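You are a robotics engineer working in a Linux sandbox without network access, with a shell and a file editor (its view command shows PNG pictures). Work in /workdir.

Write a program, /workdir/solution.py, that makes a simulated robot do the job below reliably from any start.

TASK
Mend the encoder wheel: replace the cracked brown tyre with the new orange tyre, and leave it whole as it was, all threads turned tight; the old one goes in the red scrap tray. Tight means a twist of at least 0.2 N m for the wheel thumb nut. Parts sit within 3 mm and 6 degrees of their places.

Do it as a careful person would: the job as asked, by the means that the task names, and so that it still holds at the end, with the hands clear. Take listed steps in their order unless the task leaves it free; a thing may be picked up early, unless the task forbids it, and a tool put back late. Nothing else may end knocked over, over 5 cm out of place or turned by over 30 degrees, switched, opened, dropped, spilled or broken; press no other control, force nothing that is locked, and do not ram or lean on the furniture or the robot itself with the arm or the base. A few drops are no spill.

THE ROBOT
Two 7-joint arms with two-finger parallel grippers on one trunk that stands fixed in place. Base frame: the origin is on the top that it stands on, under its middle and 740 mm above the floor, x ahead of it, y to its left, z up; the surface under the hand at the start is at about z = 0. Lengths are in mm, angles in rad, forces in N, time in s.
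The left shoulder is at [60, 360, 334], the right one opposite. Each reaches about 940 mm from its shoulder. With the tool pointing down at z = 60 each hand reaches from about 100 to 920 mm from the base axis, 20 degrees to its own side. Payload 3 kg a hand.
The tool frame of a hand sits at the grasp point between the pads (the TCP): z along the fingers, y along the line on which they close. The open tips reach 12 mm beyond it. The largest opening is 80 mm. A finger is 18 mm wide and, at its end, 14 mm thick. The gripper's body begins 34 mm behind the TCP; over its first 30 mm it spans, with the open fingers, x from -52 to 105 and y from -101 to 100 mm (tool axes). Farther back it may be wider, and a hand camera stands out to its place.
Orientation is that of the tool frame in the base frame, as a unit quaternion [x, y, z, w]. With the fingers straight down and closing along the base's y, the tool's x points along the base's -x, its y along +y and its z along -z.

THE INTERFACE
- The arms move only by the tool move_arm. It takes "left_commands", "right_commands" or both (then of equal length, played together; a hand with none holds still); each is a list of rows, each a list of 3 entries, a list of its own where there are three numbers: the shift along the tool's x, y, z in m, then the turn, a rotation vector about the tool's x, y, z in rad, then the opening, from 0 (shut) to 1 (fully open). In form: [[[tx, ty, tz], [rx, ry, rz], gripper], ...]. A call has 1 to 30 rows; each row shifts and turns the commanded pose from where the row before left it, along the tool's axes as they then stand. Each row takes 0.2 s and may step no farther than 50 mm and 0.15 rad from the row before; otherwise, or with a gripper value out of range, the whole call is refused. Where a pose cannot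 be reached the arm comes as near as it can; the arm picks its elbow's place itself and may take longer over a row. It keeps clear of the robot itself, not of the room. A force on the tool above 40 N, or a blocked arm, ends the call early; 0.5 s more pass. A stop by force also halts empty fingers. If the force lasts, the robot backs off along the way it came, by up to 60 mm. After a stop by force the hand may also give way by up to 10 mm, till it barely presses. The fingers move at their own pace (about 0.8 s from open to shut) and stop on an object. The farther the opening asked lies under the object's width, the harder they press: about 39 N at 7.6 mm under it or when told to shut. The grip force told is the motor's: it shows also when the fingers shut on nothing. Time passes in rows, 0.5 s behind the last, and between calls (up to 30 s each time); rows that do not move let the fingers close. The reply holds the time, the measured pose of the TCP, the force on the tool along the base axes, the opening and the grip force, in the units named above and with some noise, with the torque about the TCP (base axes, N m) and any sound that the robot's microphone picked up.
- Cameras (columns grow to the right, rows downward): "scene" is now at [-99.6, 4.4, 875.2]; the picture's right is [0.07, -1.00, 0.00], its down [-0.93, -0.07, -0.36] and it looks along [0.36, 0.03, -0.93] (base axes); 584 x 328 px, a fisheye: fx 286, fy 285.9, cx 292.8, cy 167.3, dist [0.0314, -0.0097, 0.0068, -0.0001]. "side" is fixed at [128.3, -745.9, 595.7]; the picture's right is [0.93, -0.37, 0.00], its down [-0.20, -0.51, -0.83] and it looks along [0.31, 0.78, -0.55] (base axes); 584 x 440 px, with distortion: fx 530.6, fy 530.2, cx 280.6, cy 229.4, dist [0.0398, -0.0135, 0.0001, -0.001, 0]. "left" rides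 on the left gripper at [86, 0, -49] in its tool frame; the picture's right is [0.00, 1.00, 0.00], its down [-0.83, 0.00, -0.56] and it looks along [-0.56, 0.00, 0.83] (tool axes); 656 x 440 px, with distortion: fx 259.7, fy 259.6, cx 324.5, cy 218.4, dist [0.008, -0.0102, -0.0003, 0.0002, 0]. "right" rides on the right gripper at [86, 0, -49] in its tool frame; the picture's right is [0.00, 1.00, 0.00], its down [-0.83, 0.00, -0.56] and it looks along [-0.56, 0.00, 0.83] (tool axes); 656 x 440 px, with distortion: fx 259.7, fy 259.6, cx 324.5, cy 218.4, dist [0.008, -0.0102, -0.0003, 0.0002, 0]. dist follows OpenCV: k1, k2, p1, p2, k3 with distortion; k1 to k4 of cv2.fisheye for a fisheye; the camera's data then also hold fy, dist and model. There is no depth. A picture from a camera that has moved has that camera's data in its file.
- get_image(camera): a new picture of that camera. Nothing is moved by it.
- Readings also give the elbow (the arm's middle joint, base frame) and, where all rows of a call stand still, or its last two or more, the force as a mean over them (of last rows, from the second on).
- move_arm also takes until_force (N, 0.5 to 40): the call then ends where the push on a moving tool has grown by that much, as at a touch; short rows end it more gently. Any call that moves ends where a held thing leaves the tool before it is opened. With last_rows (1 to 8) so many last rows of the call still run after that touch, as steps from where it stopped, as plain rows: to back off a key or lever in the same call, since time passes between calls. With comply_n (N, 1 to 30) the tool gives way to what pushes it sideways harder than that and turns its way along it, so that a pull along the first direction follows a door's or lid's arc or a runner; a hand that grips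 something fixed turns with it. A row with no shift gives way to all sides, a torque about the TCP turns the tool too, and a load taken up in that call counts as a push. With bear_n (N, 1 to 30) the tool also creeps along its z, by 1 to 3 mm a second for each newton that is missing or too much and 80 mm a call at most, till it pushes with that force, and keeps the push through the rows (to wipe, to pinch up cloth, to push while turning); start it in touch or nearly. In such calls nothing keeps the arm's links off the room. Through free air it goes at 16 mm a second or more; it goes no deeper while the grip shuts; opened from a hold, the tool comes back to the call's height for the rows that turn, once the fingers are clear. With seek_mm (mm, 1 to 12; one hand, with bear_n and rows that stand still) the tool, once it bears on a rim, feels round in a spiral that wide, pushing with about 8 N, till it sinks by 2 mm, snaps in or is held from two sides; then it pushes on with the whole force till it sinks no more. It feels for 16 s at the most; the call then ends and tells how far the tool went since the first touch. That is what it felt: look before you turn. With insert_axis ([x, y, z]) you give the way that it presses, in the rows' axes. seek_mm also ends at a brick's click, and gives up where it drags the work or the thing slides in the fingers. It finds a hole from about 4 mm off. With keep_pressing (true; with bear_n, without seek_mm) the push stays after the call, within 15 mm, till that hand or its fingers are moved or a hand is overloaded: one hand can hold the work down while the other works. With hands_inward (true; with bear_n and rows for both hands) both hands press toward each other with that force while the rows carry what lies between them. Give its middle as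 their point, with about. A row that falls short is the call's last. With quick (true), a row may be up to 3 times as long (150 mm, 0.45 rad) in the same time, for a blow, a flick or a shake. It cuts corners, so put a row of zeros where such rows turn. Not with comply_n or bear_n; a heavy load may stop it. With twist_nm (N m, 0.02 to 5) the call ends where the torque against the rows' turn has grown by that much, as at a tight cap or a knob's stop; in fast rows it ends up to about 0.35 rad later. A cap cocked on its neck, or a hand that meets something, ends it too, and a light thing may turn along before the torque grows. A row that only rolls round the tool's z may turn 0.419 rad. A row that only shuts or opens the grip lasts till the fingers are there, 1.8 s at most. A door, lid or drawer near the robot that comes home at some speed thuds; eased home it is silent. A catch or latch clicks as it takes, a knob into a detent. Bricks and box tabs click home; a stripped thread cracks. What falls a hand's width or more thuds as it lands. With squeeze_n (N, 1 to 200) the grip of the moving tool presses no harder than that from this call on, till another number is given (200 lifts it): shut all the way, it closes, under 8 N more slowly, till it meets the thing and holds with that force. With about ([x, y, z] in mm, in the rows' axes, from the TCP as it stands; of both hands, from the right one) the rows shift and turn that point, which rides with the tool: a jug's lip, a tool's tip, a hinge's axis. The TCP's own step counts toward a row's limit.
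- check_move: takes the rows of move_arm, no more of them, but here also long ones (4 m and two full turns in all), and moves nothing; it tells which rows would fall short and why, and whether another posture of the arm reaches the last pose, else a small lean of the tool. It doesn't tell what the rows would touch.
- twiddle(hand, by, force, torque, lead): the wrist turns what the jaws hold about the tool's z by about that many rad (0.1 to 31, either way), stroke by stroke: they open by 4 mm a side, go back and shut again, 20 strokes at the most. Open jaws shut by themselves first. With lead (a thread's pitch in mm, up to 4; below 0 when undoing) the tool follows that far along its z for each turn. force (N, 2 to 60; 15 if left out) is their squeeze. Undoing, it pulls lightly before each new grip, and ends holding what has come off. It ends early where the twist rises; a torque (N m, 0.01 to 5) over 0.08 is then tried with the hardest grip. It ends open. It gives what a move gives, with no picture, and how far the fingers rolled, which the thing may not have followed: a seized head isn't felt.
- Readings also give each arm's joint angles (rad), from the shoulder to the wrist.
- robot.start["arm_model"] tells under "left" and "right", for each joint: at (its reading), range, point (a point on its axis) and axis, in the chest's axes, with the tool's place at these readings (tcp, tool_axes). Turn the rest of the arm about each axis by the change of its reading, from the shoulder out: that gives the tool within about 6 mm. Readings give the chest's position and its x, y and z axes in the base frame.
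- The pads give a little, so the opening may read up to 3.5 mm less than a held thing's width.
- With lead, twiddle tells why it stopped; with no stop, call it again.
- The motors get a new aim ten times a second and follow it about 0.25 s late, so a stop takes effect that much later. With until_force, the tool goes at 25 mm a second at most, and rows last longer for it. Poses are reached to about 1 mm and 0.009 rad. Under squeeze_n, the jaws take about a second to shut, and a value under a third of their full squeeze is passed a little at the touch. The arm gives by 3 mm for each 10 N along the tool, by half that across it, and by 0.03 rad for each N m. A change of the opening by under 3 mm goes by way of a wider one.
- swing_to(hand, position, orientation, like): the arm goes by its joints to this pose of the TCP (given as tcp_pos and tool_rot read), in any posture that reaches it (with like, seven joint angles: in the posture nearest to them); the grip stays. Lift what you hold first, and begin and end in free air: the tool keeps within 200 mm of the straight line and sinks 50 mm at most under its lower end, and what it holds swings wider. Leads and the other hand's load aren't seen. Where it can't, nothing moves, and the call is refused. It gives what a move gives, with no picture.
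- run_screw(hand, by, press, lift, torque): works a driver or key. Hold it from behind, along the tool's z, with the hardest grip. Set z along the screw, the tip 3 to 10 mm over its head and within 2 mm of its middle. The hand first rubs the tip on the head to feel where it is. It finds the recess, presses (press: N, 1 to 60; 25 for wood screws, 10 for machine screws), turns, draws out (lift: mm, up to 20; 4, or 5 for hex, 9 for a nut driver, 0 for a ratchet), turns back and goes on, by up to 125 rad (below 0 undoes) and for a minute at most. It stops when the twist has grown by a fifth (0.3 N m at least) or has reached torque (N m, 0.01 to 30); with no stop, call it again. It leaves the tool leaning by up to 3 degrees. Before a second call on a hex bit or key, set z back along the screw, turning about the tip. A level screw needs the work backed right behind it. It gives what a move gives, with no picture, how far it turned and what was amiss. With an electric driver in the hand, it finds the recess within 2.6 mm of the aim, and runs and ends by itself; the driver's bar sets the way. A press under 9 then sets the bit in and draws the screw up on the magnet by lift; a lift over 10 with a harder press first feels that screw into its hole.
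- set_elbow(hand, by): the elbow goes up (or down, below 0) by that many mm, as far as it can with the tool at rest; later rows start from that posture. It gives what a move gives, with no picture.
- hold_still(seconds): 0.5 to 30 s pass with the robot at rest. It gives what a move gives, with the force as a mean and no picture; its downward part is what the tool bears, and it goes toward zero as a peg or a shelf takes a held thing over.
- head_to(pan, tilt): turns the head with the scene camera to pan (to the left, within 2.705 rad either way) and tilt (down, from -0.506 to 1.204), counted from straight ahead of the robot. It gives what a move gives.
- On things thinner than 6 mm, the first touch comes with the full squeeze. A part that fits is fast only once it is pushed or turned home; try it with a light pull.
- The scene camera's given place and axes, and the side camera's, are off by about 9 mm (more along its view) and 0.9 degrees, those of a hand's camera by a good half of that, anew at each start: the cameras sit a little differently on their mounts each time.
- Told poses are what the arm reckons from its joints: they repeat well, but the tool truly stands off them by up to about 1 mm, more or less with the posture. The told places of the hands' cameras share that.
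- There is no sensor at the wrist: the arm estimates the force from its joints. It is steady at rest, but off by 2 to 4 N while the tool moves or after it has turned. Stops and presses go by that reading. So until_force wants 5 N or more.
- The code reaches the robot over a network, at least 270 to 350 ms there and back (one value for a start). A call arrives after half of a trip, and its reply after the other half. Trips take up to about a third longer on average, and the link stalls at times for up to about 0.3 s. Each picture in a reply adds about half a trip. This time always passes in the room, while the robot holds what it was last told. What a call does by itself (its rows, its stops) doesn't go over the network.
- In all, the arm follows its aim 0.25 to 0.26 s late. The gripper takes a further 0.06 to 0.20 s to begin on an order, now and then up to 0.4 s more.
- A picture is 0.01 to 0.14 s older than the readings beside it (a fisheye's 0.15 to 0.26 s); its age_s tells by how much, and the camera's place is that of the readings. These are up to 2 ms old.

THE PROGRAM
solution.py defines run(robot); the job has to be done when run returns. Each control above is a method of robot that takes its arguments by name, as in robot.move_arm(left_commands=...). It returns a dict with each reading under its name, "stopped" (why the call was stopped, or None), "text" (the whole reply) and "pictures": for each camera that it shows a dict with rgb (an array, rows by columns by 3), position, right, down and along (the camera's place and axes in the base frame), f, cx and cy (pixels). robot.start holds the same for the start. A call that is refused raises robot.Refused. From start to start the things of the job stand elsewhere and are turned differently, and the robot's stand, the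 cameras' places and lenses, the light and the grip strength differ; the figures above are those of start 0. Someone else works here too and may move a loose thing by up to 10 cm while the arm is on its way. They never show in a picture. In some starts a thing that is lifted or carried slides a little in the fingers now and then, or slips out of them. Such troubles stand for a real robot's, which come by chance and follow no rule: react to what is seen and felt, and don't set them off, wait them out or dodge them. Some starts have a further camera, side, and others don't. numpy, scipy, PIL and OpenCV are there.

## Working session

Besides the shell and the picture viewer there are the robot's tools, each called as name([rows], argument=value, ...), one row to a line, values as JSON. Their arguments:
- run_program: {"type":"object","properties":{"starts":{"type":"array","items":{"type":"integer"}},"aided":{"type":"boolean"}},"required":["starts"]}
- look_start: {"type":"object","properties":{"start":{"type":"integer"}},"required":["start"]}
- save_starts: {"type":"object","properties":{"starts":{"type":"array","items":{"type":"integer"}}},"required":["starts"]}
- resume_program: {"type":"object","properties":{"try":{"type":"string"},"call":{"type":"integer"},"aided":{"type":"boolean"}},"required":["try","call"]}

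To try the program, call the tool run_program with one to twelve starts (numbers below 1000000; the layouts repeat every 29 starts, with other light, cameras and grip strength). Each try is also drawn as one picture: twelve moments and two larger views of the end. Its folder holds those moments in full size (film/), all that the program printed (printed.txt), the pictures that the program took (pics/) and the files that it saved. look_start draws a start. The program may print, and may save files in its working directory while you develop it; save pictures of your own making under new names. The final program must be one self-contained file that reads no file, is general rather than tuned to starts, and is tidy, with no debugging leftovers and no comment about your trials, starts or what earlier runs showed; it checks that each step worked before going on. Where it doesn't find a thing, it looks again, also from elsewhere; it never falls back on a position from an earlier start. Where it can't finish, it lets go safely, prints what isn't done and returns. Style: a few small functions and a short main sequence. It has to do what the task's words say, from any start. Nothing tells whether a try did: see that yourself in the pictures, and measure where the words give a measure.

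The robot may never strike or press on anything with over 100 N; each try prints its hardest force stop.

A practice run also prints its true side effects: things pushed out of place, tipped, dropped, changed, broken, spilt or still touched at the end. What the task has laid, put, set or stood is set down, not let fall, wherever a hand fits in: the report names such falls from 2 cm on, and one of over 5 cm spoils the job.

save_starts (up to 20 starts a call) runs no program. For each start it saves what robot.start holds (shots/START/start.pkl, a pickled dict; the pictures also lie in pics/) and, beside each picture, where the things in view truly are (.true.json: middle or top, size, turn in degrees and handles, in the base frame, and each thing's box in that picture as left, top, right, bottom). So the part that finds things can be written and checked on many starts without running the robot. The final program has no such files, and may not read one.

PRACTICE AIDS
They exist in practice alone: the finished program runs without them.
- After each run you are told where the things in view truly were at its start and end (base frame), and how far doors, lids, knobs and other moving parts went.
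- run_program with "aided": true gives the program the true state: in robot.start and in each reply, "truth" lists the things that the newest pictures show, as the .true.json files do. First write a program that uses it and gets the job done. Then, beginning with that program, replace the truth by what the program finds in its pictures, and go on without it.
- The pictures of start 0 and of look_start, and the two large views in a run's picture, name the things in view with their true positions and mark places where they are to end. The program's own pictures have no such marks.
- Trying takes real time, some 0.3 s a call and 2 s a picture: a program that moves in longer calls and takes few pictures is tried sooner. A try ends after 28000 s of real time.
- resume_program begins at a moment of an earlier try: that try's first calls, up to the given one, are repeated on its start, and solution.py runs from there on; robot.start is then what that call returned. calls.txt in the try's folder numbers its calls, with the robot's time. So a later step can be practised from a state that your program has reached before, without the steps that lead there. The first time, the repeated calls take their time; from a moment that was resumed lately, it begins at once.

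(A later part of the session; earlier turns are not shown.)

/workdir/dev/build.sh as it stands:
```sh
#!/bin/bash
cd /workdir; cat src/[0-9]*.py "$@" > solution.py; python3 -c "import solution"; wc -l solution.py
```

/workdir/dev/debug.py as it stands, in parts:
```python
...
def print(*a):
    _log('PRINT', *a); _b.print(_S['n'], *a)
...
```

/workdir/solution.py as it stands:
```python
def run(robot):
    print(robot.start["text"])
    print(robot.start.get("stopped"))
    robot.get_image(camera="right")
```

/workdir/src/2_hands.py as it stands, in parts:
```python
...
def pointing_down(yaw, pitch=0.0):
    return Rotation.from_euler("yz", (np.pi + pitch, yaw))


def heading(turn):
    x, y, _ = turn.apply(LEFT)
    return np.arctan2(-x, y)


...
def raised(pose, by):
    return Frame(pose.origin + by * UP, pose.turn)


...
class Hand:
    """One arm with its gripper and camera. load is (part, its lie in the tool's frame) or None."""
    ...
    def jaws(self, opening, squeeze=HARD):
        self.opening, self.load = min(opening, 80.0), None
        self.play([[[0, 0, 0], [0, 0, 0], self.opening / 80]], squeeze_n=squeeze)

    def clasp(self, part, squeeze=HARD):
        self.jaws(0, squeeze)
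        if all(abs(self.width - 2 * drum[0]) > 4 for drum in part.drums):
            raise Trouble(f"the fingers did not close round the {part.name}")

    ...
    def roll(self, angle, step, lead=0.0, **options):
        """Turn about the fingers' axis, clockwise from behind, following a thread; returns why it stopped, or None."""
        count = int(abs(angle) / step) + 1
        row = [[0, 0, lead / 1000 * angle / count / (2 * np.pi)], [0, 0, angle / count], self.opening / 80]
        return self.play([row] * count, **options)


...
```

```bash
cd /workdir && grep -l "passed its limit" runs/*/log.txt; for f in $(grep -l "passed its limit" runs/*/log.txt); do echo == $f; grep -B3 -A2 "passed its limit" $f | cut -c1-330; done | tail -60
```

```text
runs/014_start0/log.txt
runs/015_start26/log.txt
runs/015_start28/log.txt
runs/015_start6/log.txt
runs/015_start8/log.txt
runs/019_start0/log.txt
runs/022_start5/log.txt
runs/033_start210/log.txt
263 526 >>> glance old tyre
263 526 POSE vantage right [218.47  50.6  150.  ] yaw -0.00 [ 0.  0. -1.] clear 48 strain 0 cpu 0.1
264 527 move_arm r 30  [551.7, -827.8, 173.0] yaw -0.01 [-0.03  0.  ] w 79.4 g 0.1 F [-5.4, 2.8, 0.8] Tz 0.02 j [-1.66  1.28  1.58  1.34 -0.2 ] stops so far: 6, the hardest at 59 N stopped in row 2 (right hand): the force on the tool passed its limit at 53 N (the readings are from after the stop); the commanded pose is now the m
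264 527 PRINT Trouble: the right hand did not get to [218.  51. 167.]: stopped in row 2 (right hand): the force on the tool passed its limit at 53 N (the readings are from after the stop); the commanded pose is now the measured one
264 527 >>> empty_hand
265 528 move_arm r 1 {'squeeze_n': 200} [551.3, -827.7, 172.5] yaw -0.01 [-0.03  0.01] w 79.4 g 0.0 F [-4.6, 2.9, 0.9] Tz 0.01 j [-1.66  1.28  1.58  1.34 -0.2 ] stops so far: 6, the hardest at 59 N
== runs/015_start8/log.txt
168 351 POSE pick_up right [486.98  10.84  13.2 ] yaw 0.35 [ 0.  0. -1.] clear -29 strain 0 cpu 0.1
169 353 move_arm r 1 {'squeeze_n': 200} [481.1, 25.9, 150.4] yaw 0.01 [-0.01 -0.  ] w 46.6 g 0.1 F [-1.8, -4.5, -1.4] Tz -0.07 j [0.54 0.2  2.14 0.68 0.8 ]
170 354 move_arm r 3  [486.8, 11.4, 151.3] yaw 0.35 [ 0.01 -0.  ] w 46.6 g 0.1 F [-1.2, -3.8, 1.7] Tz -0.12 j [0.47 0.24 2.16 0.67 0.46]
171 356 move_arm r 4  [486.5, 11.2, 101.4] yaw 0.34 [ 0.02 -0.01] w 46.6 g 0.1 F [-3.3, -4.5, 0.7] Tz -0.25 j [0.51 0.2  2.17 0.55 0.53] stops so far: 1, the hardest at 44 N stopped in row 4 (right hand): the force on the tool passed its limit at 44 N (the readings are from after the stop); the commanded pose is now the measured
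171 356 PRINT Trouble: the right hand did not get to [487.  11.  53.]: stopped in row 4 (right hand): the force on the tool passed its limit at 44 N (the readings are from after the stop); the commanded pose is now the measured one
171 356 >>> empty_hand
172 358 move_arm r 1 {'squeeze_n': 200} [484.7, 11.9, 102.1] yaw 0.34 [ 0.02 -0.  ] w 56.2 g 0.2 F [-2.9, -3.5, 1.3] Tz -0.21 j [0.51 0.2  2.17 0.55 0.52] stops so far: 1, the hardest at 44 N
--
178 364 pic right
178 364 FIT lie_near<<genexpr> thumb nut [520.74 -96.15  20.63] [-12.  -8.] up q 0.67 TRUE [43.0, 62.0, 8.0] 180 -93.0 err [ 477.7 -158.1   12.6]
178 364 POSE vantage right [520.74 -96.15 150.  ] yaw -0.00 [ 0.  0. -1.] clear 184 strain 0 cpu 0.1
179 366 move_arm r 3  [531.4, -149.3, 150.5] yaw -0.01 [ 0.01 -0.01] w 56.4 g 0.1 F [-2.4, -4.8, 1.3] Tz -0.08 j [0.31 0.1  2.35 0.59 0.47] stops so far: 2, the hardest at 44 N stopped in row 3 (right hand): the force on the tool passed its limit at 40 N (the readings are from after the stop); the commanded pose is now the measu
179 366 PRINT Trouble: the right hand did not get to [521. -96. 151.]: stopped in row 3 (right hand): the force on the tool passed its limit at 40 N (the readings are from after the stop); the commanded pose is now the measured one
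179 366 >>> empty_hand
180 367 move_arm r 1 {'squeeze_n': 200} [531.6, -148.7, 151.2] yaw -0.01 [ 0.01 -0.  ] w 66.5 g 0.0 F [-2.8, -5.3, 0.2] Tz -0.1 j [0.31 0.11 2.34 0.6  0.46] stops so far: 2, the hardest at 44 N
--
187 376 move_arm r 1 {'squeeze_n': 200} [515.7, -87.8, 151.2] yaw -0.00 [-0.  0.] w 46.6 g 0.0 F [-4.2, -4.4, -0.7] Tz 0.03 j [0.38 0.15 2.29 0.63 0.58] stops so far: 2, the hardest at 44 N
188 378 move_arm r 7  [507.3, -109.2, 152.6] yaw -0.83 [0.03 0.  ] w 46.6 g 0.0 F [-15.6, 2.7, 5.9] Tz 1.06 j [0.47 0.04 2.37 0.56 1.37] stops so far: 2, the hardest at 44 N
189 379 move_arm r 1  [506.5, -108.7, 153.5] yaw -0.84 [0.02 0.  ] w 46.6 g 0.1 F [-25.0, 6.8, 11.4] Tz 1.88 j [0.47 0.04 2.37 0.58 1.38] stops so far: 2, the hardest at 44 N
190 381 move_arm r 1  [507.2, -107.6, 156.5] yaw -0.82 [0.05 0.02] w 46.6 g 0.0 F [-5.8, -3.9, 7.4] Tz 0.16 j [0.47 0.04 2.39 0.54 1.37] stops so far: 3, the hardest at 46 N stopped in row 1 (right hand): the force on the tool passed its limit at 46 N (the readings are from after the stop); the commanded pose is now the measured
190 381 PRINT Trouble: the right hand did not get to [ 510. -112.  151.]: stopped in row 1 (right hand): the force on the tool passed its limit at 46 N (the readings are from after the stop); the commanded pose is now the measured one
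190 381 >>> empty_hand
191 383 move_arm r 1 {'squeeze_n': 200} [506.2, -108.2, 157.3] yaw -0.83 [0.06 0.02] w 56.4 g 0.0 F [-3.5, -5.5, 2.0] Tz -0.08 j [0.47 0.04 2.4  0.53 1.37] stops so far: 3, the hardest at 46 N
--
197 391 move_arm r 6  [507.3, -116.4, 152.6] yaw 0.70 [ 0.01 -0.01] w 46.6 g 0.1 F [-3.7, -5.1, 3.3] Tz -0.57 j [ 0.29  0.21  2.37  0.59 -0.13] stops so far: 3, the hardest at 46 N
198 392 move_arm r 1  [507.4, -115.6, 151.5] yaw 0.69 [ 0.01 -0.01] w 46.6 g 0.0 F [-5.4, -6.9, 7.5] Tz -0.66 j [ 0.29  0.21  2.37  0.59 -0.12] stops so far: 3, the hardest at 46 N
199 393 move_arm r 1  [509.3, -114.7, 152.2] yaw 0.69 [ 0.01 -0.  ] w 46.6 g 0.1 F [-5.8, -6.6, 10.5] Tz -0.7 j [ 0.29  0.21  2.37  0.59 -0.14] stops so far: 3, the hardest at 46 N
200 394 move_arm r 4  [509.8, -113.9, 149.6] yaw 0.67 [ 0.07 -0.03] w 46.6 g 0.1 F [-5.7, -4.0, 6.1] Tz -0.41 j [ 0.33  0.17  2.39  0.53 -0.02] stops so far: 4, the hardest at 46 N stopped in row 2 (right hand): the force on the tool passed its limit at 44 N (the readings are from after the stop); the commanded pose is now the m
200 394 PRINT Trouble: the right hand did not get to [ 508. -116.   56.]: stopped in row 2 (right hand): the force on the tool passed its limit at 44 N (the readings are from after the stop); the commanded pose is now the measured one
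200 394 >>> empty_hand
201 396 move_arm r 1 {'squeeze_n': 200} [508.6, -112.8, 151.1] yaw 0.67 [ 0.08 -0.03] w 56.2 g 0.1 F [-4.5, -0.9, 0.7] Tz -0.13 j [0.34 0.17 2.39 0.53 0.  ] stops so far: 4, the hardest at 46 N
== runs/019_start0/log.txt
209 390 FIT <genexpr><lie_in_hand thumb nut [289.17  89.68  52.89] [ 1. -1.] DOWN q 0.54 TRUE [288.0, 91.0, 53.0] 177 -30.0 err [ 1.2 -1.3 -0.1]
209 390 FIT <genexpr><lie_in_hand thumb nut [289.16  89.7   52.91] [ 1. -1.] DOWN q 0.54 TRUE [288.0, 91.0, 53.0] 177 -30.0 err [ 1.2 -1.3 -0.1]
210 394 move_arm l 8 {'until_force': 7} [287.3, 89.2, 17.2] yaw -1.30 [-0.02  0.09] w 25.5 g 39.0 F [0.7, -0.4, 0.0] Tz 0.21 j [ 0.7  0.3  0.1  2.7 -0.5  0.2 -0. ]
211 396 move_arm l 11 {'until_force': 7} [286.7, 89.8, 13.0] yaw -1.31 [-0.02  0.1 ] w 25.5 g 38.8 F [0.0, 0.6, -0.1] Tz -0.15 j [ 0.7  0.3  0.1  2.7 -0.5  0.2 -0. ] stops so far: 1, the hardest at 40 N stopped in row 6 (left hand): the force on the tool passed its limit at 40 N (the readings are from after the stop); the comman
212 397 move_arm l 1  [286.8, 89.7, 13.1] yaw -1.31 [-0.02  0.09] w 25.5 g 39.3 F [-0.2, 1.3, 0.0] Tz -0.12 j [ 0.7  0.3  0.1  2.7 -0.5  0.2 -0. ] stops so far: 1, the hardest at 40 N
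213 398 move_arm l 1 {'squeeze_n': 200} [286.8, 89.6, 14.2] yaw -1.31 [-0.02  0.1 ] w 41.7 g 0.1 F [-0.1, 1.0, -0.5] Tz -0.25 j [ 0.7  0.3  0.1  2.7 -0.5  0.2 -0. ] stops so far: 1, the hardest at 40 N
== runs/022_start5/log.txt
125 236 FIT fit_any_way<lie_among thumb nut [ 527.48 -246.84   26.18] [ 38. -52.] up q 0.64 TRUE [220.0, 50.0, 113.0] 0 70.0 err [ 307.5 -296.8  -86.8]
125 236 >>> look_at
126 236 POSE vantage right [ 556.8 -268.8  150. ] yaw -0.00 [ 0.  0. -1.] clear 32 strain 0 cpu 0.1
128 251 move_arm r 16  [534.3, -215.8, 152.8] yaw 0.01 [ 0.   -0.01] w 42.2 g 0.1 F [-2.4, -2.6, 1.8] Tz 0.02 j [ 0.1  0.1  0.2  2.4 -0.1  0.6  0.3] stops so far: 1, the hardest at 40 N stopped in row 16 (right hand): the force on the tool passed its limit at 40 N (the readings are from after the stop); the commanded pose is now
128 251 PRINT Trouble: the right hand did not get to [ 557. -269.  150.]: stopped in row 16 (right hand): the force on the tool passed its limit at 40 N (the readings are from after the stop); the commanded pose is now the measured one
128 251 >>> free_hands
128 251 >>> find thumb nut
== runs/033_start210/log.txt
442 776 FIT nut_gap<regrip_nut thumb nut [269.54 -49.24 105.35] [0. 0.] up q 0.38
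443 778 move_arm r 1  [269.7, -49.5, 112.1] yaw -2.64 [0. 0.] w 42.0 g 0.0 F [-0.9, -0.2, -1.6] Tz -0.04 j [ 0.7 -0.   0.3  2.8  0.   0.3 -2.7]
444 779 move_arm r 1 {'squeeze_n': 200} [270.1, -50.2, 112.1] yaw -2.64 [0. 0.] w 25.7 g 40.5 F [1.2, -2.5, -2.0] Tz -0.08 j [ 0.7 -0.   0.3  2.8  0.   0.3 -2.7]
445 783 move_arm r 19 {'twist_nm': 1.2} [270.3, -49.0, 111.7] yaw 1.39 [-0. -0.] w 26.2 g 41.4 F [0.7, -3.1, -0.9] Tz 0.21 j [ 0.6 -0.   0.3  2.8  0.   0.4 -0.4] stops so far: 1, the hardest at 40 N stopped in row 13 (right hand): the force on the tool passed its limit at 40 N (the readings are from after the stop); the commande
446 784 move_arm r 1 {'squeeze_n': 200} [270.2, -49.0, 111.7] yaw 1.39 [-0. -0.] w 42.0 g 0.0 F [-0.5, -3.2, -1.8] Tz 0.13 j [ 0.6 -0.   0.3  2.8  0.   0.4 -0.4] stops so far: 1, the hardest at 40 N
447 787 move_arm r 6  [270.2, -48.6, 111.5] yaw -2.63 [ 0. -0.] w 42.0 g 0.1 F [0.1, 0.2, 1.1] Tz 0.06 j [ 0.7 -0.   0.3  2.8  0.   0.4 -2.7] stops so far: 1, the hardest at 40 N
```

```bash
cd /workdir && grep twist_nm runs/034_start206/log.txt | tail -16 | cut -c1-260; cat dev/x1.py | head -60
```

```text
112 215 move_arm r 19 {'twist_nm': 1.2} [220.1, 100.6, 119.8] yaw -2.04 [0.   0.01] w 25.9 g 16.6 F [0.5, -1.6, 0.9] Tz -0.25 j [ 0.3  0.3  0.8  2.4 -0.5  0.5 -2.7]
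302 496 move_arm r 19 {'twist_nm': 1.2} [221.1, 99.8, 121.0] yaw 0.14 [0. 0.] w 25.7 g 18.9 F [2.8, 1.6, 1.5] Tz 0.37 j [ 1.3  0.2 -0.1  2.4  0.   0.5  1.1]
308 508 move_arm r 19 {'twist_nm': 1.2} [219.8, 99.7, 118.5] yaw 0.11 [0. 0.] w 25.9 g 16.6 F [-0.6, 1.4, 0.9] Tz 0.45 j [ 1.3  0.2 -0.   2.4  0.   0.5  1.1]
314 521 move_arm r 19 {'twist_nm': 1.2} [220.5, 99.6, 117.9] yaw 0.11 [ 0. -0.] w 25.7 g 19.3 F [1.0, 1.1, 2.3] Tz 0.47 j [ 1.3  0.2 -0.1  2.4  0.   0.5  1.1]
320 533 move_arm r 19 {'twist_nm': 1.2} [220.4, 99.9, 116.4] yaw 0.10 [ 0. -0.] w 25.9 g 16.7 F [4.1, 1.9, 1.6] Tz 0.46 j [ 1.3  0.2 -0.1  2.4  0.   0.5  1.1]
326 545 move_arm r 19 {'twist_nm': 1.2} [220.2, 99.6, 115.4] yaw 0.10 [-0. -0.] w 25.9 g 16.4 F [2.1, 0.7, 2.1] Tz 0.3 j [ 1.3  0.2 -0.1  2.4  0.   0.5  1.1]
332 558 move_arm r 19 {'twist_nm': 1.2} [220.2, 99.7, 114.7] yaw 0.09 [0. 0.] w 25.9 g 16.5 F [3.1, 0.3, 2.1] Tz 0.45 j [ 1.3  0.2 -0.1  2.4  0.   0.5  1.1]
338 570 move_arm r 19 {'twist_nm': 1.2} [220.7, 99.7, 114.3] yaw 0.09 [0. 0.] w 25.9 g 19.3 F [2.9, 1.4, 0.6] Tz 0.35 j [ 1.3  0.2 -0.1  2.4  0.   0.5  1.1]
344 582 move_arm r 19 {'twist_nm': 1.2} [220.3, 99.7, 113.4] yaw 0.08 [0. 0.] w 25.9 g 16.8 F [1.3, 0.3, 2.5] Tz 0.38 j [ 1.3  0.2 -0.1  2.4  0.   0.5  1.1]
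350 596 move_arm r 19 {'twist_nm': 1.2} [219.7, 99.5, 112.9] yaw 0.09 [-0. -0.] w 25.9 g 19.9 F [-0.5, 2.3, -0.7] Tz 0.46 j [ 1.3  0.2 -0.1  2.4  0.   0.5  1.1]
356 609 move_arm r 19 {'twist_nm': 1.2} [221.3, 99.7, 111.7] yaw 0.09 [-0.  0.] w 25.9 g 19.7 F [3.8, 3.4, 1.2] Tz 0.41 j [ 1.3  0.2 -0.1  2.4  0.1  0.5  1.1]
362 621 move_arm r 19 {'twist_nm': 1.2} [220.6, 99.8, 112.4] yaw 0.09 [ 0. -0.] w 26.4 g 17.6 F [-0.7, -3.0, 3.2] Tz 0.32 j [ 1.3  0.2 -0.1  2.4  0.   0.5  1.1]
368 634 move_arm r 19 {'twist_nm': 1.2} [219.9, 99.7, 112.1] yaw 0.09 [-0.   -0.01] w 26.3 g 18.8 F [2.4, -3.6, 2.6] Tz 0.52 j [ 1.3  0.2 -0.1  2.4  0.   0.5  1.1]
374 648 move_arm r 19 {'twist_nm': 1.2} [220.0, 99.5, 111.1] yaw 0.11 [ 0. -0.] w 26.3 g 17.8 F [-0.1, -2.3, 1.5] Tz 0.64 j [ 1.3  0.2 -0.   2.4  0.   0.5  1.1]
380 661 move_arm r 16 {'twist_nm': 1.2} [220.0, 100.4, 111.3] yaw 2.03 [-0. -0.] w 26.0 g 50.1 F [-0.1, -0.5, 1.0] Tz 0.37 j [ 1.   0.2  0.3  2.4 -0.1  0.5 -0.7]
386 668 move_arm r 16 {'twist_nm': 0.30000000000000004} [219.9, 99.7, 112.5] yaw -2.36 [-0. -0.] w 25.4 g 50.0 F [0.9, -0.1, 1.3] Tz -0.08 j [ 0.7  0.3  0.5  2.4 -0.3  0.5 -2.5] stopped in row 3 (right hand): the torque grew by the amount asked; the commanded 


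def run(robot):
    side = 'left' if robot.start['left_tcp_pos'][2] < 200 else 'right'
    hand = Hand(robot, side)
    def yaw():
        t = robot.get_image(camera=side)['truth']
        return [x['yaw'] for x in t if 'nut' in x['name'] or 'plate' in x['name'] or 'orange' in x['name']]
    hand.jaws(42)
    hand.roll(hand.sign * (hand.joints[6] - WRIST_MIDDLE) - STROKE / 2, 0.4)
    home = hand.pose
    def back():
        hand.jaws(42)
        hand.roll(hand.sign * (hand.joints[6] - WRIST_MIDDLE) - STROKE / 2 - 0.3, 0.4)
        hand.go(home)
    print(yaw())
    for i in range(3):
        back(); hand.clasp(NUT); print(hand.roll(STROKE, 0.2, 0, twist_nm=1.2), yaw())
    for step in (0.13,):
      for shut in (0, 36, 200):
        for tw in (0.2, 0.4, 0.6, 0.8, 1.0):
            back()
            if shut: hand.clasp(NUT, shut)
            s = hand.roll(1.5, step, 0, twist_nm=tw)
            print(step, shut, tw, s, '%.2f' % wrapped(heading(home.turn) - heading(hand.pose.turn)))
    print(yaw())
    back()
    for tq in (0.25, 0.4):
        r = robot.twiddle(hand=side, by=3, force=40, torque=tq, lead=1.25); hand.read(r)
        print([l for l in r['text'].split('\n') if not l.startswith(('left', 'right', 'chest', 'head', 'clock'))], yaw())
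    hand.jaws(42)
    hand.go(raised(hand.pose, 60))
```

```bash
cd /workdir && cat > dev/x2.py <<'E'


def run(robot):
    hand = Hand(robot, "right")
    hand.jaws(42)
    hand.roll(hand.sign * (hand.joints[6] - WRIST_MIDDLE) - STROKE / 2, 0.4)
    home = Frame(np.array([270.0, -49.7, 111.8]), pointing_down(heading(hand.pose.turn)))
    for shut, n in ((LIGHT, 30), (0, 20), (HARD, 15), (8, 20)):
        out = []
        for i in range(n):
            hand.jaws(42)
            s0 = hand.roll(hand.sign * (hand.joints[6] - WRIST_MIDDLE) - STROKE / 2, 0.4)
            hand.go(Frame(home.origin, pointing_down(heading(hand.pose.turn))))
            if shut: hand.clasp(NUT, shut)
            s = hand.roll(STROKE, 0.2, THREAD_PITCH, twist_nm=TWIST_LIMIT)
            if s or s0: out.append((i, s0, s and s[:80], np.round(hand.joints, 2).tolist()))
        print(shut, n, out)
    hand.jaws(42)
    hand.go(raised(hand.pose, 60))
E
dev/build.sh dev/x2.py
```

```text
1124 solution.py
```

resume_program(try="035_start301", call=403)

```text
start 301: the program ran to its end; ended at 1676 s after 409 calls; force stops 3, the hardest at 40 N; side effects: none; picture: runs/037_start301/film.png
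truly, at the start (base frame, mm): new orange tyre middle [164.0, 201.0, 8.0], turned -107.0 degrees; blue side plate middle [270.0, -50.0, 91.0], turned -90.0 degrees; wheel thumb nut middle [270.0, -50.0, 105.0], turned -90.0 degrees; cracked brown tyre middle [270.0, -50.0, 76.0], turned -90.0 degrees; scrap top [320.0, -285.0, 4.0], turned -90.0 degrees; leaflet middle [548.0, -127.0, 133.0], turned -100.0 degrees; core tube middle [365.0, -565.0, 26.0], turned -90.0 degrees; red scrap tray middle [320.0, -285.0, 14.0], turned -90.0 degrees; smooth black tyre middle [385.0, 150.0, 8.0], turned -90.0 degrees; plunger needle middle [295.0, -560.0, 29.0], turned -90.0 degrees; core tube middle [361.0, -625.0, 26.0], turned -90.0 degrees; plunger needle middle [295.0, -605.0, 29.0], turned -90.0 degrees
truly, at the end (base frame, mm): new orange tyre middle [270.0, -50.0, 76.0], turned 157.0 degrees; blue side plate middle [271.0, -50.0, 91.0], turned -104.0 degrees; wheel thumb nut middle [270.0, -50.0, 105.0], turned -79.0 degrees; cracked brown tyre middle [319.0, -285.0, 12.0], turned -90.0 degrees; scrap top [320.0, -286.0, 4.0], turned -90.0 degrees; smooth black tyre middle [385.0, 150.0, 8.0], turned -90.0 degrees; red scrap tray middle [320.0, -286.0, 14.0], turned -90.0 degrees; leaflet middle [548.0, -127.0, 133.0], turned -100.0 degrees
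20 30 [(24, None, 'stopped in row 10 (right hand): the force on the tool passed its limit at 40 N (', [0.51, -0.02, 0.47, 2.81, 0.02, 0.35, -1.09])]
0 20 []
200 15 [(0, None, 'stopped in row 19 (right hand): the force on the tool passed its limit at 40 N (', [0.48, -0.01, 0.5, 2.81, 0.01, 0.34, 0.68])]
8 20 []
```

```bash
cd /workdir && dev/build.sh && cmp solution.py dev/final_035.py && cmp solution.py runs/035_start300/solution.py && echo identical
```

```text
1105 solution.py
identical
```

run_program(starts=[312,313,314,315,316,317,318,319,320,321,322,323])

```text
start 312: the program ran to its end; ended at 774 s after 424 calls; force stops 0; side effects: none; picture: runs/038_start312/film.png
truly, at the start (base frame, mm): new orange tyre middle [117.0, 114.0, 8.0], turned 58.0 degrees; blue side plate middle [270.0, 50.0, 91.0], turned -90.0 degrees; wheel thumb nut middle [270.0, 50.0, 105.0], turned -90.0 degrees; cracked brown tyre middle [270.0, 50.0, 76.0], turned -90.0 degrees; scrap top [320.0, -185.0, 4.0], turned -90.0 degrees; leaflet middle [505.0, -12.0, 133.0], turned -90.0 degrees; smooth black tyre middle [385.0, 250.0, 8.0], turned -90.0 degrees; red scrap tray middle [320.0, -185.0, 14.0], turned -90.0 degrees; core tube middle [365.0, -465.0, 26.0], turned -90.0 degrees; plunger needle middle [295.0, -460.0, 29.0], turned -90.0 degrees; plunger needle middle [295.0, -505.0, 29.0], turned -90.0 degrees; core tube middle [361.0, -525.0, 26.0], turned -90.0 degrees
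truly, at the end (base frame, mm): new orange tyre middle [270.0, 50.0, 76.0], turned 162.0 degrees; blue side plate middle [270.0, 50.0, 91.0], turned -58.0 degrees; wheel thumb nut middle [270.0, 50.0, 105.0], turned 179.0 degrees; cracked brown tyre middle [318.0, -185.0, 12.0], turned -89.0 degrees; scrap top [320.0, -185.0, 4.0], turned -90.0 degrees; red scrap tray middle [320.0, -185.0, 14.0], turned -90.0 degrees; leaflet middle [505.0, -12.0, 133.0], turned -90.0 degrees; plunger needle middle [295.0, -460.0, 29.0], turned -90.0 degrees; core tube middle [365.0, -465.0, 26.0], turned -90.0 degrees; small blue seal middle [222.0, -445.0, 4.0], turned -90.0 degrees; plunger needle middle [295.0, -505.0, 29.0], turned -90.0 degrees; needle holder middle [295.0, -505.0, 14.0], turned -90.0 degrees; core tube middle [361.0, -525.0, 26.0], turned -90.0 degrees; small blue seal middle [226.0, -505.0, 4.0], turned -90.0 degrees
Trouble: the thumb nut slipped out of the fingers
Trouble: the side plate slipped out of the fingers
The wheel has its new tyre, the nut is tight, and the old tyre is in the tray.

start 313: the program ran to its end; ended at 730 s after 403 calls; force stops 0; side effects: none; picture: runs/038_start313/film.png
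truly, at the start (base frame, mm): new orange tyre middle [109.0, 97.0, 8.0], turned 89.0 degrees; blue side plate middle [270.0, 50.0, 91.0], turned -90.0 degrees; wheel thumb nut middle [270.0, 50.0, 105.0], turned -90.0 degrees; cracked brown tyre middle [270.0, 50.0, 76.0], turned -90.0 degrees; scrap top [320.0, -185.0, 4.0], turned -90.0 degrees; leaflet middle [571.0, -9.0, 133.0], turned -94.0 degrees; smooth black tyre middle [385.0, 250.0, 8.0], turned -90.0 degrees; red scrap tray middle [320.0, -185.0, 14.0], turned -90.0 degrees
truly, at the end (base frame, mm): new orange tyre middle [270.0, 50.0, 76.0], turned -153.0 degrees; blue side plate middle [270.0, 49.0, 91.0], turned -78.0 degrees; wheel thumb nut middle [270.0, 50.0, 105.0], turned -38.0 degrees; cracked brown tyre middle [320.0, -185.0, 12.0], turned -89.0 degrees; scrap top [320.0, -185.0, 4.0], turned -90.0 degrees; red scrap tray middle [320.0, -185.0, 14.0], turned -90.0 degrees; leaflet middle [571.0, -9.0, 133.0], turned -94.0 degrees; plunger needle middle [295.0, -460.0, 29.0], turned -90.0 degrees; core tube middle [365.0, -465.0, 26.0], turned -90.0 degrees; small blue seal middle [222.0, -445.0, 4.0], turned -90.0 degrees; plunger needle middle [295.0, -505.0, 29.0], turned -90.0 degrees; needle holder middle [295.0, -505.0, 14.0], turned -90.0 degrees; core tube middle [361.0, -525.0, 26.0], turned -90.0 degrees; small blue seal middle [226.0, -505.0, 4.0], turned -90.0 degrees; plunger needle middle [295.0, -550.0, 29.0], turned -90.0 degrees
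The wheel has its new tyre, the nut is tight, and the old tyre is in the tray.

start 314: the program ran to its end; ended at 969 s after 525 calls; force stops 0; side effects: none; picture: runs/038_start314/film.png
truly, at the start (base frame, mm): new orange tyre middle [209.0, 265.0, 8.0], turned 46.0 degrees; blue side plate middle [220.0, 50.0, 91.0], turned -90.0 degrees; wheel thumb nut middle [220.0, 50.0, 105.0], turned -90.0 degrees; cracked brown tyre middle [220.0, 50.0, 76.0], turned -90.0 degrees; scrap top [270.0, -185.0, 4.0], turned -90.0 degrees; leaflet middle [494.0, 2.0, 133.0], turned -91.0 degrees; smooth black tyre middle [335.0, 250.0, 8.0], turned -90.0 degrees; red scrap tray middle [270.0, -185.0, 14.0], turned -90.0 degrees
truly, at the end (base frame, mm): new orange tyre middle [220.0, 50.0, 76.0], turned -105.0 degrees; blue side plate middle [220.0, 50.0, 91.0], turned -79.0 degrees; wheel thumb nut middle [220.0, 50.0, 105.0], turned -40.0 degrees; cracked brown tyre middle [267.0, -184.0, 12.0], turned -89.0 degrees; scrap top [270.0, -185.0, 4.0], turned -90.0 degrees; red scrap tray middle [270.0, -185.0, 14.0], turned -90.0 degrees; leaflet middle [494.0, 2.0, 133.0], turned -91.0 degrees; core tube middle [315.0, -465.0, 26.0], turned -90.0 degrees; needle holder middle [245.0, -505.0, 14.0], turned -90.0 degrees; core tube middle [311.0, -525.0, 26.0], turned -90.0 degrees; plunger needle middle [245.0, -550.0, 29.0], turned -90.0 degrees
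Trouble: the side plate slipped out of the fingers
The wheel has its new tyre, the nut is tight, and the old tyre is in the tray.

start 315: the program ran to its end; ended at 746 s after 422 calls; force stops 1, the hardest at 40 N; side effects: none; picture: runs/038_start315/film.png
truly, at the start (base frame, mm): new orange tyre middle [200.0, -40.0, 8.0], turned 88.0 degrees; blue side plate middle [270.0, 50.0, 91.0], turned -90.0 degrees; wheel thumb nut middle [270.0, 50.0, 105.0], turned -90.0 degrees; cracked brown tyre middle [270.0, 50.0, 76.0], turned -90.0 degrees; scrap top [320.0, -185.0, 4.0], turned -90.0 degrees; leaflet middle [583.0, 60.0, 133.0], turned -89.0 degrees; core tube middle [365.0, -465.0, 26.0], turned -90.0 degrees; smooth black tyre middle [385.0, 250.0, 8.0], turned -90.0 degrees; red scrap tray middle [320.0, -185.0, 14.0], turned -90.0 degrees; plunger needle middle [295.0, -460.0, 29.0], turned -90.0 degrees; core tube middle [361.0, -525.0, 26.0], turned -90.0 degrees; plunger needle middle [295.0, -505.0, 29.0], turned -90.0 degrees
truly, at the end (base frame, mm): new orange tyre middle [270.0, 50.0, 76.0], turned 73.0 degrees; blue side plate middle [270.0, 50.0, 91.0], turned -119.0 degrees; wheel thumb nut middle [270.0, 50.0, 105.0], turned 9.0 degrees; cracked brown tyre middle [317.0, -184.0, 12.0], turned -96.0 degrees; scrap top [320.0, -185.0, 4.0], turned -90.0 degrees; red scrap tray middle [320.0, -185.0, 14.0], turned -90.0 degrees; plunger needle middle [295.0, -460.0, 29.0], turned -90.0 degrees; core tube middle [365.0, -465.0, 26.0], turned -90.0 degrees; small blue seal middle [222.0, -445.0, 4.0], turned -90.0 degrees; plunger needle middle [295.0, -505.0, 29.0], turned -90.0 degrees; leaflet middle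 [583.0, 60.0, 133.0], turned -89.0 degrees; needle holder middle [295.0, -505.0, 14.0], turned -90.0 degrees; core tube middle [361.0, -525.0, 26.0], turned -90.0 degrees; small blue seal middle [226.0, -505.0, 4.0], turned -90.0 degrees
Trouble: the side plate has moved
The wheel has its new tyre, the nut is tight, and the old tyre is in the tray.

start 316: the program ran to its end; ended at 900 s after 513 calls; force stops 0; side effects: none; picture: runs/038_start316/film.png
truly, at the start (base frame, mm): new orange tyre middle [152.0, 264.0, 8.0], turned -99.0 degrees; blue side plate middle [170.0, 50.0, 91.0], turned -90.0 degrees; wheel thumb nut middle [170.0, 50.0, 105.0], turned -90.0 degrees; cracked brown tyre middle [170.0, 50.0, 76.0], turned -90.0 degrees; scrap top [220.0, -185.0, 4.0], turned -90.0 degrees; leaflet middle [483.0, 49.0, 133.0], turned -91.0 degrees; smooth black tyre middle [285.0, 250.0, 8.0], turned -90.0 degrees
truly, at the end (base frame, mm): new orange tyre middle [170.0, 50.0, 76.0], turned 151.0 degrees; blue side plate middle [170.0, 50.0, 91.0], turned -94.0 degrees; wheel thumb nut middle [170.0, 50.0, 105.0], turned 89.0 degrees; cracked brown tyre middle [220.0, -187.0, 12.0], turned -90.0 degrees; scrap top [220.0, -185.0, 4.0], turned -90.0 degrees; red scrap tray middle [220.0, -185.0, 14.0], turned -90.0 degrees; core tube middle [265.0, -465.0, 26.0], turned -90.0 degrees; leaflet middle [483.0, 49.0, 133.0], turned -91.0 degrees; needle holder middle [195.0, -505.0, 14.0], turned -90.0 degrees; core tube middle [261.0, -525.0, 26.0], turned -90.0 degrees; plunger needle middle [195.0, -550.0, 29.0], turned -90.0 degrees
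Trouble: the new tyre is held aslant
The wheel has its new tyre, the nut is tight, and the old tyre is in the tray.

start 317: the program ran to its end; ended at 806 s after 443 calls; force stops 0; side effects: none; picture: runs/038_start317/film.png
truly, at the start (base frame, mm): new orange tyre middle [292.0, 269.0, 8.0], turned -3.0 degrees; blue side plate middle [270.0, 50.0, 91.0], turned -90.0 degrees; wheel thumb nut middle [270.0, 50.0, 105.0], turned -90.0 degrees; cracked brown tyre middle [270.0, 50.0, 76.0], turned -90.0 degrees; scrap top [320.0, -185.0, 4.0], turned -90.0 degrees; leaflet middle [572.0, 92.0, 133.0], turned -87.0 degrees; red scrap tray middle [320.0, -185.0, 14.0], turned -90.0 degrees; smooth black tyre middle [385.0, 250.0, 8.0], turned -90.0 degrees
truly, at the end (base frame, mm): new orange tyre middle [270.0, 50.0, 76.0], turned -125.0 degrees; blue side plate middle [270.0, 50.0, 91.0], turned -5.0 degrees; wheel thumb nut middle [270.0, 50.0, 105.0], turned -29.0 degrees; cracked brown tyre middle [320.0, -185.0, 12.0], turned -90.0 degrees; scrap top [320.0, -185.0, 4.0], turned -90.0 degrees; red scrap tray middle [320.0, -185.0, 14.0], turned -90.0 degrees; plunger needle middle [295.0, -460.0, 29.0], turned -90.0 degrees; core tube middle [365.0, -465.0, 26.0], turned -90.0 degrees; small blue seal middle [222.0, -445.0, 4.0], turned -90.0 degrees; plunger needle middle [295.0, -505.0, 29.0], turned -90.0 degrees; leaflet middle [572.0, 92.0, 133.0], turned -87.0 degrees; needle holder middle [295.0, -505.0, 14.0], turned -90.0 degrees; core tube middle [361.0, -525.0, 26.0], turned -90.0 degrees; small blue seal middle [226.0, -505.0, 4.0], turned -90.0 degrees; plunger needle middle [295.0, -550.0, 29.0], turned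 -90.0 degrees
Trouble: the side plate slipped out of the fingers
Trouble: the side plate has moved
The wheel has its new tyre, the nut is tight, and the old tyre is in the tray.

start 318: the program ran to its end; ended at 758 s after 407 calls; force stops 0; side effects: none; picture: runs/038_start318/film.png
truly, at the start (base frame, mm): new orange tyre middle [220.0, 338.0, 8.0], turned 117.0 degrees; blue side plate middle [270.0, 150.0, 91.0], turned -90.0 degrees; wheel thumb nut middle [270.0, 150.0, 105.0], turned -90.0 degrees; cracked brown tyre middle [270.0, 150.0, 76.0], turned -90.0 degrees; scrap top [320.0, -85.0, 4.0], turned -90.0 degrees; leaflet middle [560.0, 88.0, 133.0], turned -92.0 degrees; smooth black tyre middle [385.0, 350.0, 8.0], turned -90.0 degrees; red scrap tray middle [320.0, -85.0, 14.0], turned -90.0 degrees
truly, at the end (base frame, mm): new orange tyre middle [270.0, 150.0, 76.0], turned -65.0 degrees; blue side plate middle [270.0, 150.0, 91.0], turned -93.0 degrees; wheel thumb nut middle [270.0, 150.0, 105.0], turned 6.0 degrees; cracked brown tyre middle [318.0, -86.0, 12.0], turned -90.0 degrees; scrap top [320.0, -85.0, 4.0], turned -90.0 degrees; red scrap tray middle [320.0, -85.0, 14.0], turned -90.0 degrees; leaflet middle [560.0, 88.0, 133.0], turned -92.0 degrees; plunger needle middle [295.0, -360.0, 29.0], turned -90.0 degrees; core tube middle [365.0, -365.0, 26.0], turned -90.0 degrees; small blue seal middle [222.0, -345.0, 4.0], turned -90.0 degrees; plunger needle middle [295.0, -405.0, 29.0], turned -90.0 degrees; needle holder middle [295.0, -405.0, 14.0], turned -90.0 degrees; core tube middle [361.0, -425.0, 26.0], turned -90.0 degrees; small blue seal middle [226.0, -405.0, 4.0], turned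 -90.0 degrees; plunger needle middle [295.0, -450.0, 29.0], turned -90.0 degrees
The wheel has its new tyre, the nut is tight, and the old tyre is in the tray.

start 319: the program ran to its end; ended at 771 s after 446 calls; force stops 0; side effects: none; picture: runs/038_start319/film.png
truly, at the start (base frame, mm): new orange tyre middle [249.0, 197.0, 8.0], turned 84.0 degrees; blue side plate middle [270.0, -50.0, 91.0], turned -90.0 degrees; wheel thumb nut middle [270.0, -50.0, 105.0], turned -90.0 degrees; cracked brown tyre middle [270.0, -50.0, 76.0], turned -90.0 degrees; scrap top [320.0, -285.0, 4.0], turned -90.0 degrees; leaflet middle [532.0, -114.0, 133.0], turned -84.0 degrees; smooth black tyre middle [385.0, 150.0, 8.0], turned -90.0 degrees; red scrap tray middle [320.0, -285.0, 14.0], turned -90.0 degrees
truly, at the end (base frame, mm): new orange tyre middle [270.0, -50.0, 76.0], turned 82.0 degrees; blue side plate middle [270.0, -50.0, 91.0], turned -138.0 degrees; wheel thumb nut middle [270.0, -50.0, 105.0], turned 95.0 degrees; cracked brown tyre middle [320.0, -285.0, 12.0], turned -90.0 degrees; scrap top [320.0, -285.0, 4.0], turned -90.0 degrees; red scrap tray middle [320.0, -285.0, 14.0], turned -90.0 degrees; leaflet middle [532.0, -114.0, 133.0], turned -84.0 degrees; core tube middle [365.0, -565.0, 26.0], turned -90.0 degrees; small blue seal middle [222.0, -545.0, 4.0], turned -90.0 degrees; plunger needle middle [295.0, -605.0, 29.0], turned -90.0 degrees; needle holder middle [295.0, -605.0, 14.0], turned -90.0 degrees; core tube middle [361.0, -625.0, 26.0], turned -90.0 degrees; small blue seal middle [226.0, -605.0, 4.0], turned -90.0 degrees; plunger needle middle [295.0, -650.0, 29.0], turned -90.0 degrees
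The wheel has its new tyre, the nut is tight, and the old tyre is in the tray.

start 320: the program ran to its end; ended at 694 s after 417 calls; force stops 0; side effects: none; picture: runs/038_start320/film.png
truly, at the start (base frame, mm): new orange tyre middle [270.0, 131.0, 8.0], turned -165.0 degrees; blue side plate middle [270.0, -150.0, 91.0], turned -90.0 degrees; wheel thumb nut middle [270.0, -150.0, 105.0], turned -90.0 degrees; cracked brown tyre middle [270.0, -150.0, 76.0], turned -90.0 degrees; scrap top [374.0, -74.0, 4.0], turned -91.0 degrees; smooth black tyre middle [385.0, 50.0, 8.0], turned -90.0 degrees; leaflet middle [548.0, -183.0, 133.0], turned -90.0 degrees; red scrap tray middle [374.0, -74.0, 14.0], turned -91.0 degrees; core tube middle [365.0, -665.0, 26.0], turned -90.0 degrees
truly, at the end (base frame, mm): new orange tyre middle [270.0, -150.0, 76.0], turned -166.0 degrees; blue side plate middle [270.0, -150.0, 91.0], turned -108.0 degrees; wheel thumb nut middle [270.0, -150.0, 105.0], turned 177.0 degrees; cracked brown tyre middle [386.0, -75.0, 12.0], turned -95.0 degrees; scrap top [374.0, -74.0, 4.0], turned -91.0 degrees; red scrap tray middle [374.0, -74.0, 14.0], turned -91.0 degrees; leaflet middle [548.0, -183.0, 133.0], turned -90.0 degrees; smooth black tyre middle [385.0, 50.0, 8.0], turned -90.0 degrees
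The wheel has its new tyre, the nut is tight, and the old tyre is in the tray.

start 321: the program ran to its end; ended at 788 s after 457 calls; force stops 0; side effects: none; picture: runs/038_start321/film.png
truly, at the start (base frame, mm): new orange tyre middle [336.0, 208.0, 8.0], turned 110.0 degrees; blue side plate middle [220.0, 150.0, 91.0], turned -90.0 degrees; wheel thumb nut middle [220.0, 150.0, 105.0], turned -90.0 degrees; cracked brown tyre middle [220.0, 150.0, 76.0], turned -90.0 degrees; scrap top [270.0, -85.0, 4.0], turned -90.0 degrees; leaflet middle [520.0, 253.0, 133.0], turned -88.0 degrees; smooth black tyre middle [335.0, 350.0, 8.0], turned -90.0 degrees; red scrap tray middle [270.0, -85.0, 14.0], turned -90.0 degrees
truly, at the end (base frame, mm): new orange tyre middle [220.0, 150.0, 76.0], turned -72.0 degrees; blue side plate middle [220.0, 150.0, 91.0], turned -138.0 degrees; wheel thumb nut middle [220.0, 150.0, 105.0], turned -37.0 degrees; cracked brown tyre middle [270.0, -85.0, 12.0], turned -90.0 degrees; scrap top [270.0, -85.0, 4.0], turned -90.0 degrees; red scrap tray middle [270.0, -85.0, 14.0], turned -90.0 degrees; plunger needle middle [245.0, -360.0, 29.0], turned -90.0 degrees; core tube middle [315.0, -365.0, 26.0], turned -90.0 degrees; small blue seal middle [172.0, -345.0, 4.0], turned -90.0 degrees; plunger needle middle [245.0, -405.0, 29.0], turned -90.0 degrees; needle holder middle [245.0, -405.0, 14.0], turned -90.0 degrees; core tube middle [311.0, -425.0, 26.0], turned -90.0 degrees; small blue seal middle [176.0, -405.0, 4.0], turned -90.0 degrees; plunger needle middle [245.0, -450.0, 29.0], turned -90.0 degrees
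Trouble: the new tyre has moved
Trouble: the new tyre is held aslant
The wheel has its new tyre, the nut is tight, and the old tyre is in the tray.

start 322: the program ran to its end; ended at 779 s after 439 calls; force stops 0; side effects: none; picture: runs/038_start322/film.png
truly, at the start (base frame, mm): new orange tyre middle [68.0, 198.0, 8.0], turned 93.0 degrees; blue side plate middle [220.0, 100.0, 91.0], turned -90.0 degrees; wheel thumb nut middle [220.0, 100.0, 105.0], turned -90.0 degrees; cracked brown tyre middle [220.0, 100.0, 76.0], turned -90.0 degrees; scrap top [270.0, -135.0, 4.0], turned -90.0 degrees; leaflet middle [489.0, 208.0, 133.0], turned -91.0 degrees; smooth black tyre middle [335.0, 300.0, 8.0], turned -90.0 degrees
truly, at the end (base frame, mm): new orange tyre middle [220.0, 100.0, 76.0], turned -13.0 degrees; blue side plate middle [219.0, 100.0, 91.0], turned 13.0 degrees; wheel thumb nut middle [220.0, 100.0, 105.0], turned -143.0 degrees; cracked brown tyre middle [267.0, -135.0, 12.0], turned -73.0 degrees; scrap top [270.0, -135.0, 4.0], turned -90.0 degrees; red scrap tray middle [270.0, -135.0, 14.0], turned -90.0 degrees; plunger needle middle [245.0, -410.0, 29.0], turned -90.0 degrees; core tube middle [315.0, -415.0, 26.0], turned -90.0 degrees; small blue seal middle [172.0, -395.0, 4.0], turned -90.0 degrees; plunger needle middle [245.0, -455.0, 29.0], turned -90.0 degrees; needle holder middle [245.0, -455.0, 14.0], turned -90.0 degrees; core tube middle [311.0, -475.0, 26.0], turned -90.0 degrees; small blue seal middle [176.0, -455.0, 4.0], turned -90.0 degrees; plunger needle middle [245.0, -500.0, 29.0], turned -90.0 degrees
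The wheel has its new tyre, the nut is tight, and the old tyre is in the tray.

start 323: the program ran to its end; ended at 814 s after 455 calls; force stops 0; side effects: none; picture: runs/038_start323/film.png
truly, at the start (base frame, mm): new orange tyre middle [159.0, 204.0, 8.0], turned 177.0 degrees; blue side plate middle [270.0, -50.0, 91.0], turned -90.0 degrees; wheel thumb nut middle [270.0, -50.0, 105.0], turned -90.0 degrees; cracked brown tyre middle [270.0, -50.0, 76.0], turned -90.0 degrees; scrap top [320.0, -285.0, 4.0], turned -90.0 degrees; leaflet middle [576.0, 23.0, 133.0], turned -91.0 degrees; smooth black tyre middle [385.0, 150.0, 8.0], turned -90.0 degrees; red scrap tray middle [320.0, -285.0, 14.0], turned -90.0 degrees
truly, at the end (base frame, mm): new orange tyre middle [270.0, -50.0, 76.0], turned 85.0 degrees; blue side plate middle [270.0, -50.0, 91.0], turned 155.0 degrees; wheel thumb nut middle [270.0, -50.0, 105.0], turned 40.0 degrees; cracked brown tyre middle [318.0, -287.0, 12.0], turned -90.0 degrees; scrap top [320.0, -285.0, 4.0], turned -90.0 degrees; red scrap tray middle [320.0, -285.0, 14.0], turned -90.0 degrees; plunger needle middle [295.0, -560.0, 29.0], turned -90.0 degrees; core tube middle [365.0, -565.0, 26.0], turned -90.0 degrees; small blue seal middle [222.0, -545.0, 4.0], turned -90.0 degrees; plunger needle middle [295.0, -605.0, 29.0], turned -90.0 degrees; needle holder middle [295.0, -605.0, 14.0], turned -90.0 degrees; core tube middle [361.0, -625.0, 26.0], turned -90.0 degrees; small blue seal middle [226.0, -605.0, 4.0], turned -90.0 degrees; plunger needle middle [295.0, -650.0, 29.0], turned -90.0 degrees
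Trouble: the side plate has moved
The wheel has its new tyre, the nut is tight, and the old tyre is in the tray.
```

```bash
cd /workdir; for s in 315; do echo == $s; awk '{d=$2-p; p=$2; printf "%s:%s:%.1f ", $1, substr($4,1,1), d} END{print ""}' runs/038_start$s/calls.txt | fold -w 220 | tail -6; done; ls runs/038_start315/pics | grep png | tail -8; ls runs/038_start315/pics | grep png | head -12; ls runs/038_start315/film
```

```text
== 315
0 298:g:0.4 299:m:2.8 300:m:1.6 301:m:2.0 302:m:2.9 303:c:0.4 304:m:3.5 305:g:0.4 306:m:2.8 307:g:0.4 308:m:1.8 309:g:0.4 310:m:3.1 311:m:1.1 312:m:1.4 313:m:1.7 314:m:1.2 315:m:1.3 316:g:0.4 317:m:1.6 318:m:1.8 319:m:5.
5 320:m:2.5 321:m:2.6 322:g:0.4 323:m:1.3 324:m:2.0 325:m:4.7 326:m:1.8 327:m:3.0 328:g:0.4 329:m:1.3 330:m:2.0 331:m:4.6 332:m:1.8 333:m:2.9 334:g:0.3 335:m:1.3 336:m:2.0 337:m:4.7 338:m:1.7 339:m:2.8 340:g:0.4 341:m:1.
4 342:m:1.8 343:m:4.9 344:m:1.9 345:m:2.9 346:g:0.4 347:m:1.3 348:m:1.9 349:m:6.1 350:m:2.0 351:m:2.8 352:g:0.5 353:m:1.4 354:m:1.9 355:m:4.7 356:m:1.7 357:m:2.8 358:g:0.4 359:m:1.4 360:m:1.9 361:m:4.7 362:m:1.8 363:m:3.
0 364:g:0.3 365:m:1.3 366:m:2.0 367:m:4.7 368:m:1.7 369:m:2.9 370:g:0.3 371:m:1.5 372:m:1.9 373:m:4.7 374:m:1.5 375:m:2.9 376:g:0.3 377:m:1.4 378:m:1.9 379:m:4.6 380:m:1.4 381:m:3.1 382:g:0.3 383:m:1.3 384:m:1.9 385:m:4.
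7 386:m:1.4 387:m:2.9 388:g:0.4 389:m:1.3 390:m:1.9 391:m:4.0 392:m:1.4 393:m:2.5 394:g:0.3 395:m:1.4 396:m:1.7 397:m:4.7 398:m:1.3 399:m:2.8 400:g:0.4 401:m:1.3 402:m:1.6 403:m:5.3 404:m:1.8 405:m:1.9 406:g:0.4 407:m:1.
3 408:m:1.7 409:m:1.2 410:m:1.3 411:m:1.4 412:c:0.4 413:c:0.4 414:m:1.1 415:g:0.4 416:c:1.9 417:c:0.4 418:m:2.5 419:g:0.4 420:c:1.0 421:g:0.3 422:m:2.1 
429_left.png
436_left.png
442_left.png
448_left.png
455_left.png
464_left.png
468_left.png
470_left.png
000_left.png
000_right.png
000_scene.png
000_side.png
019_scene.png
029_left.png
032_left.png
034_left.png
037_left.png
039_left.png
041_left.png
045_left.png
00_0s.png
01_24s.png
02_60s.png
03_89s.png
04_128s.png
05_167s.png
06_240s.png
07_301s.png
08_415s.png
09_521s.png
10_688s.png
11_746s.png
```

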